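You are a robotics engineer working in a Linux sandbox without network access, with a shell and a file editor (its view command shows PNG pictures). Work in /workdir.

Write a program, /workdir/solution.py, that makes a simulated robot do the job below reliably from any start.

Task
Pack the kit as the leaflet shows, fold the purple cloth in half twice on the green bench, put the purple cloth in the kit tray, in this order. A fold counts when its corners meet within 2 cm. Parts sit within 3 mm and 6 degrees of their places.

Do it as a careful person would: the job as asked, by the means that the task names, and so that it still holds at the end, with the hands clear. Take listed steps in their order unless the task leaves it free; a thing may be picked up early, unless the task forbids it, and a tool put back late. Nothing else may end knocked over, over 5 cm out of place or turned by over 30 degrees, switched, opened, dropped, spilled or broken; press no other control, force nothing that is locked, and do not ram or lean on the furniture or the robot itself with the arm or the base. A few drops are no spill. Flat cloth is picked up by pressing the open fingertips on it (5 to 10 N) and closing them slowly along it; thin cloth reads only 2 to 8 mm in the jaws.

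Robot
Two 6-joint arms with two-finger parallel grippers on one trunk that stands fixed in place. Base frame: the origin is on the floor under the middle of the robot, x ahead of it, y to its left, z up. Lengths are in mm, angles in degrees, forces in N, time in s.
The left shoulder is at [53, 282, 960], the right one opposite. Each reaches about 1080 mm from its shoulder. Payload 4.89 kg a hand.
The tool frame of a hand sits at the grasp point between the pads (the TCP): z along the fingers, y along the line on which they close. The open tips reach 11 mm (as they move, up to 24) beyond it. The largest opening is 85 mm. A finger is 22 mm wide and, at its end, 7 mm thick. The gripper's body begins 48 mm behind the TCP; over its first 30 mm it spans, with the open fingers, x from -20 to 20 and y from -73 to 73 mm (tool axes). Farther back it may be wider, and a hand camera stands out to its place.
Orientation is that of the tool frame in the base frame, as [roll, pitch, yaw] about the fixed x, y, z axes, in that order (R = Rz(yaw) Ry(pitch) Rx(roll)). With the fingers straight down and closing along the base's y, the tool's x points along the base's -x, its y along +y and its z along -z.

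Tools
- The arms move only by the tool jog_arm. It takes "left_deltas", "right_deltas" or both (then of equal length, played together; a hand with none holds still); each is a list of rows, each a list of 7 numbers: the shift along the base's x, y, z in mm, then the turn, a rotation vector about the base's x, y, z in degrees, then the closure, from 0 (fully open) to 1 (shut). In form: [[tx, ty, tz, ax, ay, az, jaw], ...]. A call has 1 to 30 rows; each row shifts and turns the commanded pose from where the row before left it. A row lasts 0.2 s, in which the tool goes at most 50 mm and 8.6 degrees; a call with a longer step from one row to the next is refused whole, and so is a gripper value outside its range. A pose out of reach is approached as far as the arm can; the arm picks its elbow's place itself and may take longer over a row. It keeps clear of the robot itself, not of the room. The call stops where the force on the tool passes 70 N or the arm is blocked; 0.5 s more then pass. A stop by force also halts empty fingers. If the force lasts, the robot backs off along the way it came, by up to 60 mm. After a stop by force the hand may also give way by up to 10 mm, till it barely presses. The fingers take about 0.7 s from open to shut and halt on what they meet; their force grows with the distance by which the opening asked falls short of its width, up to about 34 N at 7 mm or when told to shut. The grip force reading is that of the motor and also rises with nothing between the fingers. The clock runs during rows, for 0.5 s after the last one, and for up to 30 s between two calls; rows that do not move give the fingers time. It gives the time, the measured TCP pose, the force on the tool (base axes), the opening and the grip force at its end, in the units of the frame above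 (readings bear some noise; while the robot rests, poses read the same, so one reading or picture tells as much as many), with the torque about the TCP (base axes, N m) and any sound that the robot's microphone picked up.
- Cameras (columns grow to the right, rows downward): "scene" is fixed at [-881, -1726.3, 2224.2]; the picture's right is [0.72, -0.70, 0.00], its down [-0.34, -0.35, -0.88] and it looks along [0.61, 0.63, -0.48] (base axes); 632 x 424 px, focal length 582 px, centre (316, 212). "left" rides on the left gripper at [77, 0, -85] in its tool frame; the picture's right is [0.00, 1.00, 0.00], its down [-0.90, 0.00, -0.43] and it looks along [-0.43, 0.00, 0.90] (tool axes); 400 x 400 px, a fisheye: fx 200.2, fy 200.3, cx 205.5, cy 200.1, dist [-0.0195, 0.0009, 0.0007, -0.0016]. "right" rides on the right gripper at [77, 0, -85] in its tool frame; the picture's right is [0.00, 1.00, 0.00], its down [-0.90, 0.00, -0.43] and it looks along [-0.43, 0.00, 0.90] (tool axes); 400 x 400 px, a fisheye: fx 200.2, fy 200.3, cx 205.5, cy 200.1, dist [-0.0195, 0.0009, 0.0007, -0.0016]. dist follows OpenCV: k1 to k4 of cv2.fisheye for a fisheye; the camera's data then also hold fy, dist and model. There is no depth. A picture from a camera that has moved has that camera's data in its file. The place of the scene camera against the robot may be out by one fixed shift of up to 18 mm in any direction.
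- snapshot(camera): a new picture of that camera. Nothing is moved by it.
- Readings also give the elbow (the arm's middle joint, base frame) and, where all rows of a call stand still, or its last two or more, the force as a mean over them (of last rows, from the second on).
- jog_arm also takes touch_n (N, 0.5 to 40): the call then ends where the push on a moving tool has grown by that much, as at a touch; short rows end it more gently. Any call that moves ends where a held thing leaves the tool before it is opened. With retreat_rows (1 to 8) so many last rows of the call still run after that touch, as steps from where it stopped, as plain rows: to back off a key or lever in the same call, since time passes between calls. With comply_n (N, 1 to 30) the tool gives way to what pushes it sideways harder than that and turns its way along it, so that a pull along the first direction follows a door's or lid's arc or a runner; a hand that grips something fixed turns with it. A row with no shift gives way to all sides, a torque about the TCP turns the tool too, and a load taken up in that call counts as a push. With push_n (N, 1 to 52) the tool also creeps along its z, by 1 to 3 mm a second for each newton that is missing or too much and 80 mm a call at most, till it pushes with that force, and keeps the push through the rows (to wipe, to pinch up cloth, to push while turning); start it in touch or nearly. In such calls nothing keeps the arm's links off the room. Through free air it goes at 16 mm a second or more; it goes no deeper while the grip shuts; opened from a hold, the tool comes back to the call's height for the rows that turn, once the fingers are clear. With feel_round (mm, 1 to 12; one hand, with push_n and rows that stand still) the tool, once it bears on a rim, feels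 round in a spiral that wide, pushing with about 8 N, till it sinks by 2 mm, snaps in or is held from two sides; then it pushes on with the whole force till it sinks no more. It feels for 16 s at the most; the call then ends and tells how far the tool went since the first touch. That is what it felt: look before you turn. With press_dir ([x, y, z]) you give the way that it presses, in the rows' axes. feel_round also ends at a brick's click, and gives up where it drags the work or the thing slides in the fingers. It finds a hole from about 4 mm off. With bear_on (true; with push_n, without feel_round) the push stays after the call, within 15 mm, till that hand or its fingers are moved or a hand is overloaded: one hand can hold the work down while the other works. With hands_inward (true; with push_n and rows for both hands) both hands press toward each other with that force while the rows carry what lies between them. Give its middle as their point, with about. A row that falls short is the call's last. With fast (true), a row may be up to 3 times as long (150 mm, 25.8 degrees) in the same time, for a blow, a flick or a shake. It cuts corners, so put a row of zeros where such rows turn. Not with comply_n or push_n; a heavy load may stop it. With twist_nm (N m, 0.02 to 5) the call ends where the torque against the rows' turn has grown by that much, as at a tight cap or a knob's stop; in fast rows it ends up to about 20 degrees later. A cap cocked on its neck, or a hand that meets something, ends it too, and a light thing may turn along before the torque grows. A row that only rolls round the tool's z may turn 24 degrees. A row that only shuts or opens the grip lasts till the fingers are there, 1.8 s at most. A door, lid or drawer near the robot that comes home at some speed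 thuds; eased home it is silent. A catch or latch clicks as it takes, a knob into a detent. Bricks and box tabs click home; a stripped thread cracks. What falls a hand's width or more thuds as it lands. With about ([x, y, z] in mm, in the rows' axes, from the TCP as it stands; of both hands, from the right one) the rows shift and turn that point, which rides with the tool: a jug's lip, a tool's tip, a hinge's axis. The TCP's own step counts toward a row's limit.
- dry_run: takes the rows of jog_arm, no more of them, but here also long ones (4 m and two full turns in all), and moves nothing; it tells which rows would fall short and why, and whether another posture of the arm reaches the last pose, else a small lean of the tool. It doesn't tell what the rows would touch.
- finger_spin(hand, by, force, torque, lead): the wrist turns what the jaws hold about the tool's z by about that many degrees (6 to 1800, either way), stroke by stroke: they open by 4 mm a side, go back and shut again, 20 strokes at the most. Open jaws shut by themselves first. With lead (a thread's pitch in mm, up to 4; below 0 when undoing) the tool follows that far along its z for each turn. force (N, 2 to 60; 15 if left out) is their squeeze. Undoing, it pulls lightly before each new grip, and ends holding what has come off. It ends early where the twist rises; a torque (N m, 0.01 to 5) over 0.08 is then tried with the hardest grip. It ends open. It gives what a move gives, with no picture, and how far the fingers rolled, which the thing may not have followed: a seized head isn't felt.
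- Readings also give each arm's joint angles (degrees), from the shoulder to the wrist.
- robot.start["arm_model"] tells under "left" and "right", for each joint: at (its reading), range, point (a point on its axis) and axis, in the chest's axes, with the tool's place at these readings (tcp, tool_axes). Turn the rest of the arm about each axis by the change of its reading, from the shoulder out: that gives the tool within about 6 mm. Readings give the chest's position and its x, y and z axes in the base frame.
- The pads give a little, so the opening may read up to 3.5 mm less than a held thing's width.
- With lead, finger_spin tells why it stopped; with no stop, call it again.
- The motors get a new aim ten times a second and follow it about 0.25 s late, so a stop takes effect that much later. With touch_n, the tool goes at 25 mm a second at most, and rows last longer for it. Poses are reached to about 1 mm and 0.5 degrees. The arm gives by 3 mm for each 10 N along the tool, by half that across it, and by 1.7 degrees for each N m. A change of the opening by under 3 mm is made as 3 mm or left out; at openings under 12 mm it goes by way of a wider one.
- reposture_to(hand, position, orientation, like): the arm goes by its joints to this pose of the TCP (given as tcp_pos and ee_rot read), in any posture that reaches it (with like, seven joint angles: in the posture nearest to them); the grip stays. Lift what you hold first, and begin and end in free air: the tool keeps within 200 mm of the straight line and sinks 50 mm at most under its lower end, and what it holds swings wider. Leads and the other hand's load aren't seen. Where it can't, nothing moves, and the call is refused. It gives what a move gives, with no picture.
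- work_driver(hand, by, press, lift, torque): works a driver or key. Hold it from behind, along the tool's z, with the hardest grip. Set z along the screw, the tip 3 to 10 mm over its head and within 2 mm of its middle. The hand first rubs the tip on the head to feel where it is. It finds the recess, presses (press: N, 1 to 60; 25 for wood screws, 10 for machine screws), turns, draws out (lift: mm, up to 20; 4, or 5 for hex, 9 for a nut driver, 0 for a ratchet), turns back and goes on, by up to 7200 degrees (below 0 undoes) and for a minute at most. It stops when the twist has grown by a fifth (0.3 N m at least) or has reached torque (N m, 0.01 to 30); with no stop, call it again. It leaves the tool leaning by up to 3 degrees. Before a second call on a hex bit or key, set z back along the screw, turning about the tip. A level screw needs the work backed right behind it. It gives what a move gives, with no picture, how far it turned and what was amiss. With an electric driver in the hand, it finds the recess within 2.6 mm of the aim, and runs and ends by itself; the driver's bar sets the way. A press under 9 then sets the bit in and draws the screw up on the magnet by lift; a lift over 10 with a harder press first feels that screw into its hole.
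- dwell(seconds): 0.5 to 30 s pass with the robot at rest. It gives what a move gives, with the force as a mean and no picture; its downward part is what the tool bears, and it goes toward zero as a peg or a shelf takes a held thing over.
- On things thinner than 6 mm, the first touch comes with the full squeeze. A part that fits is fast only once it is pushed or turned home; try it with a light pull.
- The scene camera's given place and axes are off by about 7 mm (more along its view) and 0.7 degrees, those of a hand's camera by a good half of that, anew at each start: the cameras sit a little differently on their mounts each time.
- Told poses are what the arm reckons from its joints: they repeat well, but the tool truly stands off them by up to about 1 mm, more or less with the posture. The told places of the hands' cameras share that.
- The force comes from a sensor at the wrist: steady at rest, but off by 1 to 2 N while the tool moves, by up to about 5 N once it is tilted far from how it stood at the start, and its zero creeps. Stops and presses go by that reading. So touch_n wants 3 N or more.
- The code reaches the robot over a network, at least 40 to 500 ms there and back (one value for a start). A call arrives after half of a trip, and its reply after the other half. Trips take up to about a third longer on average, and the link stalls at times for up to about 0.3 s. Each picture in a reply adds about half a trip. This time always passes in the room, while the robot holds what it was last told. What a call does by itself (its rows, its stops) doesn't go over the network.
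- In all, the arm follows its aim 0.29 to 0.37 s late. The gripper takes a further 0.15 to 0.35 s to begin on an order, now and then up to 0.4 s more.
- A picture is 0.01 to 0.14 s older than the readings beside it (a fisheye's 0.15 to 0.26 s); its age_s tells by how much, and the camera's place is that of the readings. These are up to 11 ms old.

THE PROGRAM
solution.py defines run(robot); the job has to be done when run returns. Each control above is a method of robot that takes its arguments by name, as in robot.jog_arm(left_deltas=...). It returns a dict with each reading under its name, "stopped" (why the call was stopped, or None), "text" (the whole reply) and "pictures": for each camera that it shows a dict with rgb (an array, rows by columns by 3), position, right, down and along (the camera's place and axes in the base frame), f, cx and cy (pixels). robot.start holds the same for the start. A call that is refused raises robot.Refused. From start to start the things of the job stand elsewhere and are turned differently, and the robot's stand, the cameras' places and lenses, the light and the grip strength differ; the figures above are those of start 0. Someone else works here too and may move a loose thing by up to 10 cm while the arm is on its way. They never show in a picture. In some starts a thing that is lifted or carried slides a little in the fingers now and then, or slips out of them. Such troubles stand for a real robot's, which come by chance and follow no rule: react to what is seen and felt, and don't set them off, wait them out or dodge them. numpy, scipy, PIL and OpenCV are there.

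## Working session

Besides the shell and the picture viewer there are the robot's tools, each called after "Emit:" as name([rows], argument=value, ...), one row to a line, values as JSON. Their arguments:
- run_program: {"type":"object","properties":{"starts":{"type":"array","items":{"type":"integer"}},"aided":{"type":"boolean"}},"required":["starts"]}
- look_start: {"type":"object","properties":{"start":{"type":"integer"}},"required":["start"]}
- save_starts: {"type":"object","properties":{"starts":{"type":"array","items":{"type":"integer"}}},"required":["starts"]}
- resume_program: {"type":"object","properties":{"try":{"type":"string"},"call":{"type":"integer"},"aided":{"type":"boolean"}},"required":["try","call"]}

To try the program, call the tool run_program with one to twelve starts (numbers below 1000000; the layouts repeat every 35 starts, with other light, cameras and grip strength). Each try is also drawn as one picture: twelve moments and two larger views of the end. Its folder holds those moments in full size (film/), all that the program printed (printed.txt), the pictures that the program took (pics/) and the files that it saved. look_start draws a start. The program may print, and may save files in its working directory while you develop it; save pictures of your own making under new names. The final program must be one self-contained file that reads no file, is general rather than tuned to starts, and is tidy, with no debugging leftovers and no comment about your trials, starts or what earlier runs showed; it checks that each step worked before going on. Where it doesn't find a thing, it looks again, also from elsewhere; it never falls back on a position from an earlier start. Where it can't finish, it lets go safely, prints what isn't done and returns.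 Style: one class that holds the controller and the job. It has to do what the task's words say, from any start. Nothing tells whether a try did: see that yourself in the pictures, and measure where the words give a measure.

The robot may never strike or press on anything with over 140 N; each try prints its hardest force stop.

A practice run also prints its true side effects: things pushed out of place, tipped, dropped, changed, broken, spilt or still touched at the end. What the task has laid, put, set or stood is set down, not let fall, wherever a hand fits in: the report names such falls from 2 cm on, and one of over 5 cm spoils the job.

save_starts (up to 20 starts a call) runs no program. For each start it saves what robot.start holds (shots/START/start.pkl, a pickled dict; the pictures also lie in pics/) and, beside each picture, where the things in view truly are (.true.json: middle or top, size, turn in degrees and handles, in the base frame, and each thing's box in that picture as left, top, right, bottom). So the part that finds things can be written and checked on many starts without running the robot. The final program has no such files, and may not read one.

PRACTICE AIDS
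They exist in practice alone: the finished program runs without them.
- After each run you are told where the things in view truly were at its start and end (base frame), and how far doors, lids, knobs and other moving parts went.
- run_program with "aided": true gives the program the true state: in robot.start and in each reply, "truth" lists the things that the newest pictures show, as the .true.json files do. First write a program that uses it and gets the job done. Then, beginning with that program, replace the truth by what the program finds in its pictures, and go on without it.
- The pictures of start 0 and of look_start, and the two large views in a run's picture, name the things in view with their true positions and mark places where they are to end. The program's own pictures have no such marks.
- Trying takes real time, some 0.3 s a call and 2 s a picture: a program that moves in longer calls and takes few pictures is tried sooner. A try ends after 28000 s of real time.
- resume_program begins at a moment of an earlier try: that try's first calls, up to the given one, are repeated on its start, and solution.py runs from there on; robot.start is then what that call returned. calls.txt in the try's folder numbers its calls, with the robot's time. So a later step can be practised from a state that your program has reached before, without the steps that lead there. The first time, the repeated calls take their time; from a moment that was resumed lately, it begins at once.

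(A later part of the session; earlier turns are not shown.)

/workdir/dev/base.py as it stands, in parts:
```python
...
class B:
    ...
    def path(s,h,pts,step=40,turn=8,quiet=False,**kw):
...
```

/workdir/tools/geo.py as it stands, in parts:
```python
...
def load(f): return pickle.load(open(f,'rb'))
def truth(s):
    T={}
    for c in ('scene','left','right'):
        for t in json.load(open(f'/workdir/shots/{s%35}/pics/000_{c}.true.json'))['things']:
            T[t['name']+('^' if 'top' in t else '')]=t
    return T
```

```bash
cd /workdir; cat src/p4_survey.py src/p5_kit.py src/p9_run.py src/dbg.py
```

```text
    # ------------------------------------------------------------------ the tray, the parts, the leaflet

    def find_row(self, view):
        """The rack's five holes, or the tubes in them, in a row; None if not all of them show."""
        middle = view.origin[:2] + view.axes[2, :2] * 100
        points = self.find_holes(view, middle, 340)
        if any(part.seated and part.kind == "tube" for part in self.parts):
            points += [xy for xy, _ in self.find_tops(view, "tube", TRAY_FLOOR, middle, 340)]
        for first, last in combinations(points, 2):
            if abs(np.linalg.norm(last - first) / np.ptp(SLOTS_U) - 1) < 0.1:
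                row = np.linspace(first, last, 5)
                misses = np.linalg.norm(row[:, None] - np.array(points), axis=-1)
                if misses.min(1).max() < 4:
                    return np.array(points)[misses.argmin(1)]
        return None

    def compartment_side(self, view, row):
        """The side of the row on which the tray goes on for the longer way: 1 left, -1 right, 0 unclear."""
        along = unit(row[-1] - row[0])
        across = np.array([-along[1], along[0]])
        wood = np.median(warmth(self.sample(view, at((row[1:] + row[:-1])[None] / 2, RACK_TOP))))

        def wooden(us, side):
            spots = row[2] + np.array(us)[:, None, None] * along + side * np.arange(115, 180, 8)[:, None] * across
            return np.mean(warmth(self.sample(view, at(spots, TRAY_RIM))) > wood - 0.35)

        left, right = (wooden((-90, -45, 0, 45, 90), side) - wooden((-130, 130), side) for side in (1, -1))
        return np.sign(left - right) if max(left, right) > 0.7 and abs(left - right) > 0.25 else 0

    def set_tray(self, middle, yaw):
        self.tray_middle, self.tray_axes = np.asarray(middle), heading(np.array([yaw, yaw + 90]))

    def find_tray(self, hand):
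        """Looks over the bench till the rack shows; gives the view and the row of holes in it."""
        axes = attitude(50, 25, True) if hand == "right" else attitude(-10, 10)
        places = [(790, 40, 1040), (700, 120, 1040), (830, 150, 1040), (720, -80, 1040), (850, -40, 1000)]
        if self.tray_middle is not None:
            places.insert(0, (*self.tray_middle - [10, 30 if hand == "right" else -30], 1020))
        for place in places:
            view = self.look_from(hand, place, axes)
            row = self.find_row(view)
            side = 0 if row is None else self.compartment_side(view, row)
            if side:
                row = row[::-1] if side > 0 else row
                yaw = bearing(row[-1] - row[0])
                self.set_tray(row.mean(0) - KINDS["tube"]["row_v"] * heading(yaw + 90), yaw)
                return view, row
        raise Failure("the kit tray is not to be seen")

    def calibrate(self, hand):
        """Finds how the hand's camera sits on its mount, from views of the rack from several sides."""
        if hand == "right":
            sides = [((-10, -40, 950), attitude(100, 30, True)), ((-20, -30, 950), attitude(45, 42, True)),
                     ((-60, 30, 990), attitude(60, 10, True))]
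        else:
            sides = [((-10, 110, 970), attitude(-90, 10)), ((-110, 40, 960), attitude(-10, 10)),
                     ((-70, -40, 1000), attitude(35, 0))]
        sights = [self.find_tray(hand)]
        for offset, axes in sides * 2:
            view = self.look_from(hand, at(self.slot_place("tube", 2), 0) + offset, axes)
            row = self.find_row(view)
            if row is not None and (row[-1] - row[0]) @ self.tray_axes[0] < 0:
                row = row[::-1]
            if row is not None and np.linalg.norm(row[2] - sights[0][1][2]) < 14:
                sights.append((view, row))
            else:
                again = self.find_tray(hand)
                if np.linalg.norm(again[1][2] - sights[0][1][2]) > 4:       # the tray has been moved
                    sights = [again]
            if len(sights) == 4:
                break
        rays = [(at(row, self.row_levels()) - view.origin) @ view.axes.T for view, row in sights]

        def misfit(x):
            self.set_tray(x[6:8], x[8])
            misses = [x[:6] / [4, 4, 7, 0.4, 0.4, 0.4]]
            for (view, _), ray in zip(sights, rays):
                origin, axes = self.remount(view.origin, view.axes, x[:6])
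                ray = ray @ axes
                seen = origin[:2] + ray[:, :2] * ((self.row_levels() - origin[2]) / ray[:, 2])[:, None]
                off = seen - self.slot_place("tube", np.arange(5))
                misses += [off.mean(0) / 0.4, (off - off.mean(0)).ravel() / 0.25]
            return np.concatenate(misses)

        start = np.r_[np.zeros(6), self.tray_middle, bearing(self.tray_axes[0])]
        found = least_squares(misfit, start, loss="soft_l1").x
        self.set_tray(found[6:8], found[8])
        self.mount[hand] = self.mount[hand] + found[:6]

    def row_levels(self):
        """The level of what shows in each slot of the tubes' row: the hole's rim or a tube's top."""
        levels = np.full(5, RACK_TOP)
        for part in self.parts:
            if part.seated and part.kind == "tube":
                levels[part.slot] = part.top
        return levels

    def track_tray(self, view, near):
        """Corrects the tray's place from the holes and parts that show around a point of it."""
        marks = [("hole", self.slot_place("tube", slot), RACK_TOP, 1.0)
                 for slot in np.flatnonzero(self.row_levels() == RACK_TOP)]
        marks += [(part.kind, self.slot_place(part.kind, part.slot), part.top, 0.1)
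                  for part in self.parts if part.seated]
        pairs = [(xy, self.fit_circle(view, kind, xy, z), trust / (1 + (np.linalg.norm(xy - near) / 80) ** 2))
                 for kind, xy, z, trust in marks]
        pairs = [pair for pair in pairs if pair[1] is not None]
        if len(pairs) < 2:
            return False
        expected, seen, weight = (np.array(column) for column in zip(*pairs))
        was, now = np.average(expected, 0, weight), np.average(seen, 0, weight)
        a, b = expected - was, seen - now
        angle = np.arctan2(weight @ (a[:, 0] * b[:, 1] - a[:, 1] * b[:, 0]), weight @ (a * b).sum(1) + 600)
        spin = turn(UP, np.degrees(angle))[:2, :2]
        if np.average(np.linalg.norm(a @ spin.T - b, axis=1), weights=weight) > 1.5:
            return False
        self.set_tray(now + spin @ (self.tray_middle - was), bearing(self.tray_axes[0]) + np.degrees(angle))
        for part in self.parts:
            if part.seated:
                part.xy = self.slot_place(part.kind, part.slot)
        return True

    def standing_parts(self, view, foot=BENCH):
        """The parts that stand upright on a level, well inside the view."""
        middle = view.origin[:2] + view.axes[2, :2] * 60
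        found = [Part(kind, colour, xy, foot) for kind in KINDS
                 for xy, colour in self.find_tops(view, kind, foot, middle, 1.15 * (view.origin[2] - foot))]

        def is_side_of(part, other):
            body = (view.origin[:2] - other.xy) * other.height / (view.origin[2] - foot)
            share = np.clip((part.xy - other.xy) @ body / (body @ body + 1e-6), 0, 1)
            return (part.kind == "tube" and (share > 0 or other.kind == "spool")
                    and np.linalg.norm(other.xy + share * body - part.xy) < other.radius + 3)

        def on_level(part):
            return (np.abs(self.tray_axes @ (part.xy - self.tray_middle)) < TRAY_HALF).all() == (foot > BENCH)

        return [part for part in found if on_level(part)
                and np.linalg.norm(part.xy - view.origin[:2]) < 1.1 * (view.origin[2] - part.top)
                and not any(other is not part and is_side_of(part, other) for other in found)]

    def survey(self):
        """Looks over the bench's right end from one place after another.

        After each look it yields the view and the parts that two views so far agree on.
        """
        once, twice = [], []
        for place, toward in (((760, -190, 1060), 25), ((790, -290, 1010), 80), ((720, -90, 1010), 40),
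                              ((870, -190, 1010), 35), ((660, -260, 1010), 25), ((780, -420, 1010), 60),
                              ((840, -300, 990), 25), ((840, -90, 990), 60), ((680, -150, 990), 90)):
            view = self.look_from("right", place, attitude(toward, 25, True))
            seen = self.standing_parts(view)
            for part in seen:
                if any(self.alike(part, other) and np.linalg.norm(part.xy - other.xy) < 6 for other in once):
                    twice = [other for other in twice if not self.alike(part, other)
                             and np.linalg.norm(part.xy - other.xy) > 20] + [part]
            once += seen
            yield view, twice

    def find_parts(self):
        """Finds the five spools and the five tubes; gives the views that it took."""
        views = []
        for view, parts in self.survey():
            views.append(view)
            if all(sum(part.kind == kind for part in parts) == 5 for kind in KINDS):
                self.parts = parts
                return views
        raise Failure("five spools and five tubes are not to be seen")

    def find_again(self, part):
        """Looks for a part that is not where it was, and notes where the other loose ones are now."""
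        for _, parts in self.survey():
            found = False
            for seen in parts:
                known = min((other for other in self.parts if other.kind == seen.kind),
                            key=lambda other: self.colour_gap(seen, other))
                if not known.seated:
                    known.xy, known.foot = seen.xy, seen.foot
                    found |= known is part
            if found:
                return
        raise Failure(f"a {part.kind} is lost")

    @staticmethod
    def colour_gap(part, other):
        return np.linalg.norm((part.colour - other.colour) * [1, 0.6, 0.8])

    def alike(self, part, other):
        return part.kind == other.kind and self.colour_gap(part, other) < 0.33

    def find_drawing(self, view):
        """The leaflet's drawing of the kit from above: its place, and its colours by kind and slot."""
        lean = np.radians(LEAFLET_LEAN)
        right, up = np.array([0.0, -1.0, 0.0]), np.array([np.sin(lean), 0.0, np.cos(lean)])
        corner = np.array([(self.leaflet_foot or 980) - 40 * np.tan(lean), view.origin[1] + 330, BENCH - 40])

        def in_room(pixels):
            return corner + pixels[..., :1] * right + pixels[..., 1:] * up

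        page = self.sample(view, in_room(np.stack(np.meshgrid(np.arange(660.0), np.arange(380.0)), -1)))
        warm = cv2.GaussianBlur(warmth(page), (0, 0), 1)
        light = page.min(-1)
        brown = (warm - np.median(warm[light >= np.percentile(light, 85)]) > 0.24) & (page.max(-1) > 35)
        brown = cv2.morphologyEx(brown.astype(np.uint8), cv2.MORPH_OPEN, np.ones((3, 3)))
        for outline in cv2.findContours(brown, cv2.RETR_EXTERNAL, cv2.CHAIN_APPROX_SIMPLE)[0]:
            hull = cv2.convexHull(outline)
            middle, size, angle = cv2.minAreaRect(hull)
            if not (50 < min(size) < 130 and abs(max(size) / min(size) - 1.3) < 0.2
                    and cv2.contourArea(hull) > 0.88 * size[0] * size[1]):
                continue
            box = cv2.boxPoints((middle, size, angle))
            box = hull[np.linalg.norm(hull[:, 0] - box[:, None], axis=-1).argmin(1), 0].astype(np.float32)
            for start in range(4):
                corners = np.roll(box, start, 0)
                if np.linalg.norm(corners[1] - corners[0]) > np.linalg.norm(corners[2] - corners[1]):
                    continue
                to_page = cv2.getPerspectiveTransform(
                    np.float32(TRAY_HALF * [[-1, -1], [1, -1], [1, 1], [-1, 1]]), corners)

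                def dots(v, radius, warp=to_page):
                    spots = np.c_[SLOTS_U, np.full(5, v)][:, None] + radius * heading(np.arange(0, 360, 20))
                    return np.median(self.sample(view, in_room(cv2.perspectiveTransform(spots, warp))), 1)

                rack, tubes = dots(79, 4), dots(KINDS["tube"]["row_v"], 3)
                spools = dots(KINDS["spool"]["row_v"], 10)
                if (np.ptp(chroma(rack), axis=0).max() < 0.2
                        and np.linalg.norm(chroma(tubes) - chroma(rack), axis=1).min() > 0.2):
                    ray = in_room(np.array(middle)) - view.origin
                    place = view.origin + ray * (BENCH + 56 - view.origin[2]) / ray[2]
                    return place, {"tube": np.c_[chroma(tubes), np.zeros(5)],
                                   "spool": np.c_[chroma(spools), np.log(spools.mean(1) / rack.mean(1))]}
        return None

    def read_leaflet(self, views):
        """Gives each part its slot, by the colours in the leaflet's drawing of the kit from above."""
        sights = [sight for sight in map(self.find_drawing, views) if sight]
        place = sights[0][0] if sights else np.array([1000.0, -170.0, BENCH + 56])
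        for offset in ((-125, -20, 170), (-130, -70, 170), (-130, 40, 180), (-190, -130, 230), (-190, 110, 230)):
            sight = self.find_drawing(self.look_from("right", place + offset, attitude(25, 55, True)))
            if sight is None:
                continue
            self.leaflet_foot = sight[0][0] - 56 * np.tan(np.radians(LEAFLET_LEAN))
            agreement = []
            for kind, drawn in sight[1].items():
                parts = [part for part in self.parts if part.kind == kind]
                drawn, real = (c - c.mean(0) for c in (drawn, np.array([part.colour for part in parts])))
                likeness = real @ drawn.T / np.linalg.norm(real) / np.linalg.norm(drawn)
                rows, slots = linear_sum_assignment(likeness, maximize=True)
                agreement.append(likeness[rows, slots].sum())
                for part, slot in zip(parts, slots):
                    part.slot = int(slot)
            self.dbg = agreement
            if min(agreement) > 0.85:
                return
        raise Failure("the leaflet cannot be read")

    # ------------------------------------------------------------------ packing the kit

    def park(self, hand):
        if hand == "left":
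            self.go(hand, [600, 520, 1030], attitude(0, 0), 85)
        else:
            self.go(hand, [600, -150, 960], attitude(50, 20, True), 85)

    def rise(self, hand, level):
        here = self.pose(hand)[0]
        return here[2] >= level or self.go(hand, at(here, level), step=30)

    def spot_part(self, view, part, radius):
        """The middle of a part's top if it shows within some distance of where it should be."""
        for xy, colour in self.find_tops(view, part.kind, part.foot, part.xy, radius + 20):
            seen = Part(part.kind, colour, xy)
            known = min((other for other in self.parts if other.kind == part.kind),
                        key=lambda other: self.colour_gap(seen, other))
            if known is part and np.linalg.norm(xy - part.xy) < radius:
                return xy
        return None

    def take(self, hand, part, axes, grip):
        """Closes the fingers on a standing part and lifts it; False if it is not there."""
        def tcp(above=0.0):
            return at(part.xy, part.top + above) - axes @ grip

        opening = 2 * (part.radius + JAW_PLAY)
        self.rise(hand, CARRY + 30)
        self.go(hand, at(tcp(), CARRY + 35), axes, opening + 20)
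        xy = self.spot_part(self.look(hand), part, 12)
        if xy is None:
            return False
        part.xy = xy
        self.go(hand, tcp(28), axes, opening, rows=3)
        xy = self.spot_part(self.look(hand), part, 5)
        if xy is None:
            return False
        part.xy = xy
        self.go(hand, tcp(28), axes)
        if not self.go(hand, tcp(), axes, step=5, touch_n=6):
            self.rise(hand, CARRY + 30)
            return False
        self.settle(hand, tcp(), axes)
        self.go(hand, gap=0)
        if abs(self.reading[hand + "_finger_gap"] - 2 * part.radius) > 4:
            self.go(hand, gap=opening)
            self.rise(hand, CARRY + 30)
            return False
        return self.go(hand, tcp(CARRY - part.foot), step=25)

    def holds(self, hand, part):
        return self.reading[hand + "_finger_gap"] > 2 * part.radius - 6

    def insert(self, hand, part, axes, grip):
        """Stands the held part on its peg or in its hole and lets go; False if it is lost on the way."""
        seat = KINDS[part.kind]["seat"]
        behind = heading(bearing(axes[:, 2]))
        for distance in (85, 120, 60):
            self.go(hand, at(self.slot_place("tube", part.slot) - distance * behind, CARRY + part.height)
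                    - axes @ grip, axes, step=35)
            view = self.look(hand)
            if not self.holds(hand, part):
                return False
            if self.track_tray(view, self.slot_place(part.kind, part.slot)):
                break
            self.find_tray(hand)
        else:
            raise Failure("the rack is not to be made out")
        here, turned = self.pose(hand)
        top = here + turned @ grip
        xy = self.fit_circle(view, part.kind, top, top[2])
        self.dbg = None if xy is None else (xy - top[:2]).round(1)
        if xy is not None:
            grip = turned.T @ (at(xy, top[2]) - here)

        def tcp(foot):
            return at(self.slot_place(part.kind, part.slot), foot + part.height) - axes @ grip

        entry = (PEG_TOP if part.kind == "spool" else RACK_TOP) + 5
        self.play({hand: (tcp(CARRY), axes, None)}, {hand: (tcp(entry), axes, None)}, step=20)
        self.settle(hand, tcp(entry), axes)
        self.go(hand, tcp(seat - 3), axes, step=3, touch_n=5)
        self.note("down", hand, self.pose(hand)[0] - tcp(seat))
        if self.pose(hand)[0][2] > tcp(seat + 4)[2] and self.holds(hand, part):
            self.go(hand, rows=10, push_n=8, press_dir=[0, 0, -1], feel_round=4)
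            self.note("felt", hand, self.pose(hand)[0] - tcp(seat))
        self.go(hand, gap=2 * (part.radius + JAW_PLAY))
        self.go(hand, self.pose(hand)[0] + 55 * UP, step=20)
        return True

    def is_seated(self, hand, part):
        """Checks by sight that the part stands in its slot, and notes that."""
        placed = Part(part.kind, part.colour, self.slot_place(part.kind, part.slot), KINDS[part.kind]["seat"])
        xy = self.fit_circle(self.look(hand), part.kind, placed.xy, placed.top)
        self.note("seated", hand, None if xy is None else self.tray_axes @ (xy - placed.xy))
        if xy is not None and np.linalg.norm(xy - placed.xy) < 3.5:
            part.xy, part.foot, part.seated = placed.xy, placed.foot, True
        return part.seated

    def pack_part(self, part):
        for _ in range(5):
            plan = self.plan_transfer("right", part, self.slot_place(part.kind, part.slot), KINDS[part.kind]["seat"])
            if plan is None:
                print("no plan")
                return
            take, put, grip = plan
            if self.take("right", part, take, grip) and self.insert("right", part, put, grip) \
                    and self.is_seated("right", part):
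                return
            self.go("right", gap=85)
            self.find_again(part)
        raise Failure(f"a {part.kind} does not go into its place")

    def pack_kit(self):
        self.play({"left": ([600, 520, 1030], None, None), "right": ([700, -220, 1000], attitude(-70, 0), None)},
                  {"right": ([720, -100, 980], attitude(50, 25, True), None)})
        self.calibrate("right")
        self.read_leaflet(self.find_parts())
        for kind in KINDS:
            for part in sorted((part for part in self.parts if part.kind == kind),
                               key=lambda part: -self.slot_place(kind, part.slot)[1]):
                self.pack_part(part)
        self.park("right")

    def work(self):
        self.pack_kit()


def run(robot):
    KitPacker(robot).work()


import pickle, traceback
class Spy:
    def __init__(s, robot): s.r = robot; s.start = robot.start; s.Refused = robot.Refused; s.truth = {}; s.n = 0; s.calls = 0; s.take(robot.start)
    def take(s, r):
        for t in r.get('truth') or []:
            s.truth[t['name'] + ('^' if 'top' in t else '')] = t
    def __getattr__(s, k):
        f = getattr(s.r, k)
        def g(**kw):
            r = f(**kw); s.take(r); s.last = r; s.calls += 1
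            if r.get('stopped') and 'as much as was asked' not in r['stopped']: print(f'   #{s.calls} STOP', r['stopped'][:150])
            if any('reach' in x for x in r): print(f'   #{s.calls} REACH')
            if k == 'jog_arm':
                for x in r:
                    if 'sound' in x or 'heard' in x or 'microph' in x: print(f'   #{s.calls}', x, str(r[x])[:80])
            return r
        return g
class Dev(KitPacker):
    def look(s, hand):
        v = super().look(hand); r = s.robot; r.n += 1
        import sys
        fr = sys._getframe(1); fr = fr.f_back if fr.f_code.co_name == 'look_from' else fr
        d = dict(v.lens); d.update(cam=hand, tag=fr.f_code.co_name, truth=r.last.get('truth'), mount=s.mount[hand], call=r.calls,
                                   read={k: x for k, x in s.reading.items() if k not in ('pictures', 'truth', 'text', 'arm_model')})
        pickle.dump(d, open(f'v{r.n:03d}_{hand}_{d["tag"]}.pkl', 'wb'))
        return v
    def note(s, tag, hand, v):
        print(tag, None if v is None else np.round(v, 1).tolist(), *([s.dbg, s.reading[hand + '_finger_gap']] if tag == 'down' else []), end='\n' if tag == 'seated' else ' ')
    def calibrate(s, hand):
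        super().calibrate(hand); t = s.robot.truth.get('kit tray')
        print('cal', hand, s.mount[hand].round(1), t and ((s.tray_middle - t['centre'][:2]).round(1), round(bearing(s.tray_axes[0]) - t['yaw'], 1)))
    def pack_part(s, part):
        print(f'#{s.robot.calls} {part.kind[0]}{part.slot}', end=' '); super().pack_part(part)
    def find_again(s, part):
        print('AGAIN', s.robot.n, end=' '); super().find_again(part); print(part.xy.round(), end=' ')
def run(robot):
    d = Dev(Spy(robot))
    try: d.work()
    except Exception: print(traceback.format_exc()[-700:])
```

```bash
cd /workdir; cat tools/va.py tools/vb.py tools/geo.py; python tools/va.py 049_start25 4 1.0 left_drag left_bite left_f1 left_spun left_over left_took left_arc left_f2; ls runs/049_start25
```

```text
import sys,glob; sys.path[:0]=['/workdir/tools']
from geo import *; from mont import mont
# va.py dir cols scale [tags] : all pictures of a try
ims=[];labs=[]
for f in sorted(glob.glob(f'/workdir/runs/{sys.argv[1]}/v*.pkl')):
    if sys.argv[4:] and not any(t in f for t in sys.argv[4:]): continue
    p=load(f); im=p['rgb']
    if p['cam']=='scene':
        c=project(p,[680,330,780]).astype(int); im=cv2.resize(im[c[1]-45:c[1]+45,c[0]-45:c[0]+45],(400,400),interpolation=cv2.INTER_CUBIC)
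    ims.append(im); labs.append(f.split('/')[-1][1:-4])
mont(ims,'/workdir/tmp/a.png',int(sys.argv[2]),float(sys.argv[3]),labels=labs)
import sys,glob; sys.path[:0]=['/workdir/tools']
from geo import *; from mont import mont
# vb.py size cols run_start,... [tags]: zoom on the cloth in every picture, corners marked
ims=[];labs=[]; h=int(sys.argv[1])//2
for s in sys.argv[3].split(','):
    for f in sorted(glob.glob(f'/workdir/runs/{s}/v*.pkl')):
        if sys.argv[4:] and not any(t in f.split('/')[-1] for t in sys.argv[4:]): continue
        p=load(f); t=[t for t in p['truth'] or [] if t['name']=='purple cloth']; labs.append(s[:3]+s[9:]+' '+f.split('/')[-1][5:-4])
        if not t: ims.append(cv2.resize(p['rgb'],(240,240))); continue
        C=np.array(t[0]['own_corners']); uv=project(p,C); c=project(p,np.array(t[0]['centre']))*.7+uv.mean(0)*.3
        k=np.clip(200*h/np.linalg.norm(np.array(t[0]['centre'])-p['position']),30,200); k=120/k
        M=np.array([[k,0,120-c[0]*k],[0,k,120-c[1]*k]]); im=cv2.warpAffine(p['rgb'],M,(240,240),flags=cv2.INTER_CUBIC)
        for q,col in zip(uv,((255,0,0),(0,255,0),(0,255,255),(255,255,0))): cv2.circle(im,tuple(int(v) for v in M@[*q,1]),2,col,-1)
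        ims.append(np.ascontiguousarray(im[::-1,::-1]) if p['cam']=='right' else im)
mont(ims,'/workdir/tmp/a.png',int(sys.argv[2]),1,labels=labs)
import numpy as np, cv2, pickle, json, glob
def project(p,P):
    R=np.array([p['right'],p['down'],p['along']]); q=(np.asarray(P,float)-p['position'])@R.T
    if 'dist' in p:
        r=np.hypot(q[...,0],q[...,1])+1e-9; th=np.arctan2(r,q[...,2]); k=p['dist']; t2=th*th
        td=th*(1+t2*(k[0]+t2*(k[1]+t2*(k[2]+t2*k[3]))))
        return np.stack([p['cx']+p['f']*td*q[...,0]/r,p['cy']+p['fy']*td*q[...,1]/r],-1)
    return np.stack([p['cx']+p['f']*q[...,0]/q[...,2],p['cy']+p['f']*q[...,1]/q[...,2]],-1)
def rect(p,c,z,yaw,w,h,s):
    a=np.radians(yaw); ex=np.array([np.cos(a),np.sin(a),0]); ey=np.array([-np.sin(a),np.cos(a),0])
    u=(np.arange(int(w*s))+.5)/s-w/2; v=h/2-(np.arange(int(h*s))+.5)/s
    P=np.array([c[0],c[1],z])+u[None,:,None]*ex+v[:,None,None]*ey
    uv=project(p,P).astype(np.float32)
    return cv2.remap(p['rgb'],uv[...,0],uv[...,1],cv2.INTER_CUBIC)
def load(f): return pickle.load(open(f,'rb'))
def truth(s):
    T={}
    for c in ('scene','left','right'):
        for t in json.load(open(f'/workdir/shots/{s%35}/pics/000_{c}.true.json'))['things']:
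            T[t['name']+('^' if 'top' in t else '')]=t
    return T
calls.txt
film
film.png
pics
printed.txt
solution.py
v001_left_drag.pkl
v002_left_bite.pkl
v003_left_f1.pkl
v004_left_spun.pkl
v005_left_over.pkl
v006_right_under.pkl
v007_left_took.pkl
v008_left_arc.pkl
v009_right_laid.pkl
v010_left_f2.pkl
v011_left_f2.pkl
v012_left_edge.pkl
v013_right_lip.pkl
v014_left_lip.pkl
v015_right_got.pkl
v016_left_got.pkl
v017_right_hang3.pkl
v018_left_hang3.pkl
v019_scene_s.pkl
v020_left_laid3.pkl
v021_left_f3.pkl
```

View /workdir/tmp/a.png

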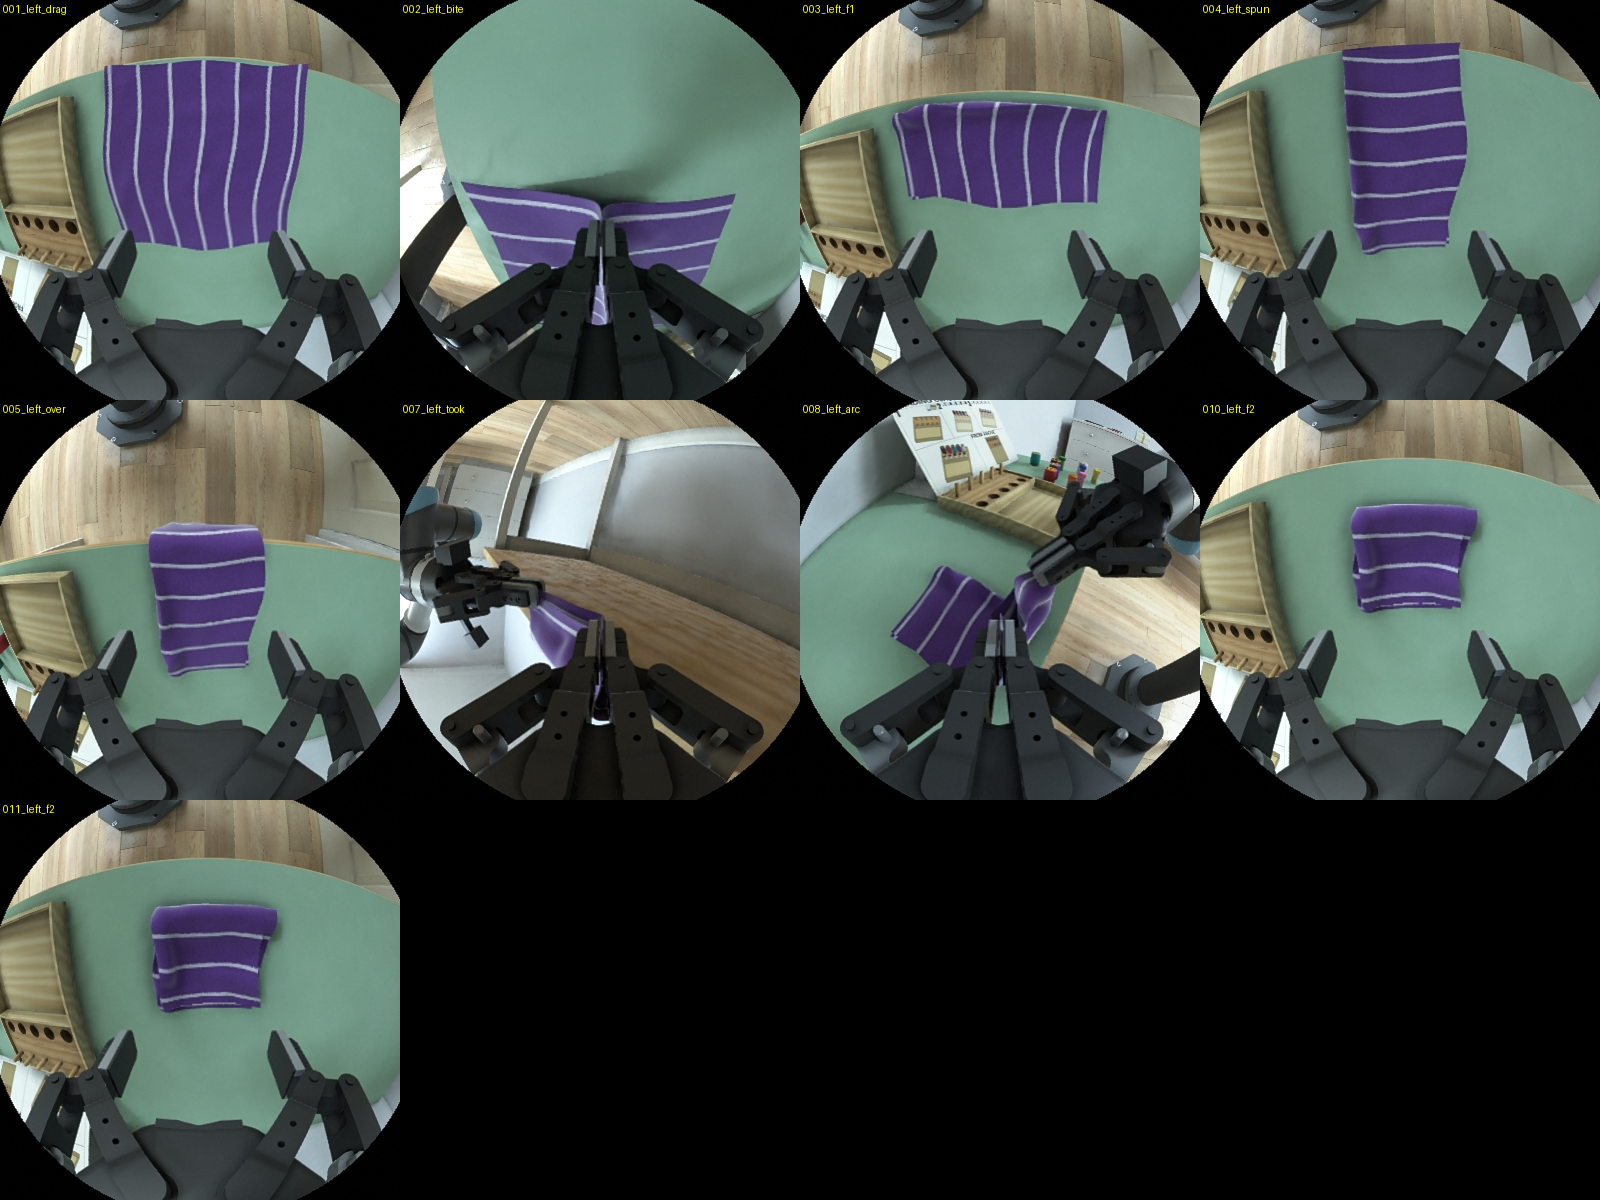

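```bash
cd /workdir; cat > tmp/st.py <<'EOF'
import sys,glob; sys.path[:0]=['/workdir/tools']
from geo import *
def C(d,tag,i=0):
    f=sorted(glob.glob(f'{d}/v*_{tag}.pkl'))
    if not f: return None,None
    p=load(f[i]); t=[t for t in p['truth'] if t['name']=='purple cloth']
    return (np.array(t[0]['own_corners']) if t else None),p
I=lambda v:np.round(v).astype(int).tolist()
for d in sorted(glob.glob('runs/047_*')+glob.glob('runs/049_*')):
    s=int(d.split('start')[1]); E=truth(s)['green bench^']['top'][0]-283
    o,p=C(d,'over'); yc=p['read']['left_tcp_pos'][1]; a,_=C(d,'arc'); t,pt=C(d,'took'); f,pf=C(d,'f2'); b,pb=C(d,'bite'); f1,_=C(d,'f1')
    print(d[5:],'C0',I(o[0]-[E,yc,740]),'C3',I(o[3]-[E,yc,740]),'far',I(o[1:3,:2].mean(0)-[E,yc]),'moved',I((a-o)[1:3,:2].mean(0)),'then',I((f-a)[2,:2]),'gaps',[pb['read'][h+'_finger_gap'] for h in('left','right')],[pt['read'][h+'_finger_gap'] for h in('left','right')])
print(sorted({(tuple(truth(s)['green bench^']['top']),truth(s)['green bench^']['yaw'],tuple(truth(s)['green bench^']['size'])) for s in range(35)}))
EOF
python tmp/st.py
```

```text
047_start0 C0 [7, 69, -69] C3 [-2, 61, -64] far [194, 65] moved [-8, 0] then [1, 1] gaps [2.3, 1.7] [2.1, 7.6]
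047_start10 C0 [3, 71, -71] C3 [-3, 63, -63] far [194, 67] moved [-12, 2] then [4, -1] gaps [1.7, 1.7] [2.0, 2.3]
047_start14 C0 [2, 64, -73] C3 [-5, 62, -62] far [194, 66] moved [-4, 2] then [2, 3] gaps [1.9, 1.6] [1.9, 1.9]
047_start21 C0 [2, 68, -71] C3 [-6, 61, -62] far [195, 68] moved [-7, 4] then [1, 0] gaps [2.0, 1.6] [2.0, 2.3]
047_start22 C0 [2, 69, -70] C3 [-4, 60, -62] far [195, 65] moved [-8, 2] then [1, 2] gaps [2.0, 1.6] [2.0, 6.8]
047_start25 C0 [1, 61, -70] C3 [-6, 57, -59] far [197, 62] moved [-8, 2] then [5, -1] gaps [1.6, 1.6] [2.0, 1.6]
047_start3 C0 [5, 69, -69] C3 [-3, 58, -65] far [194, 66] moved [-15, 0] then [2, 0] gaps [2.1, 1.5] [2.1, 2.5]
047_start6 C0 [-1, 64, -72] C3 [-4, 58, -60] far [196, 65] moved [-8, 6] then [1, 0] gaps [1.7, 1.7] [1.9, 1.7]
049_start0 C0 [7, 74, -69] C3 [-4, 63, -63] far [195, 64] moved [-8, 2] then [-4, 3] gaps [2.1, 1.7] [2.1, 8.8]
049_start10 C0 [2, 70, -69] C3 [-2, 64, -62] far [194, 63] moved [-6, 0] then [4, 1] gaps [1.7, 1.7] [2.0, 7.3]
049_start14 C0 [0, 66, -71] C3 [-6, 60, -60] far [196, 67] moved [-6, 1] then [3, 0] gaps [1.9, 1.6] [1.9, 1.6]
049_start21 C0 [3, 69, -69] C3 [-5, 62, -61] far [196, 64] moved [-6, 1] then [6, -1] gaps [2.0, 1.6] [2.0, 2.0]
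049_start22 C0 [4, 68, -73] C3 [-2, 62, -62] far [194, 68] moved [-8, 2] then [1, 2] gaps [2.0, 2.0] [2.0, 6.8]
049_start25 C0 [3, 67, -71] C3 [-3, 59, -62] far [194, 65] moved [-6, 0] then [3, 0] gaps [1.6, 1.6] [2.0, 5.9]
049_start3 C0 [4, 74, -69] C3 [-2, 64, -60] far [196, 65] moved [-9, 2] then [1, 1] gaps [2.1, 1.5] [2.1, 8.0]
049_start6 C0 [-2, 68, -77] C3 [-3, 63, -60] far [196, 70] moved [-12, 1] then [0, 0] gaps [1.7, 1.7] [1.9, 1.7]
[((875.0, 260.0, 740.0), -90.0, (1280.0, 530.0)), ((875.0, 310.0, 740.0), -90.0, (1280.0, 530.0)), ((875.0, 360.0, 740.0), -90.0, (1280.0, 530.0)), ((925.0, 260.0, 740.0), -90.0, (1280.0, 530.0)), ((925.0, 310.0, 740.0), -90.0, (1280.0, 530.0))]
```

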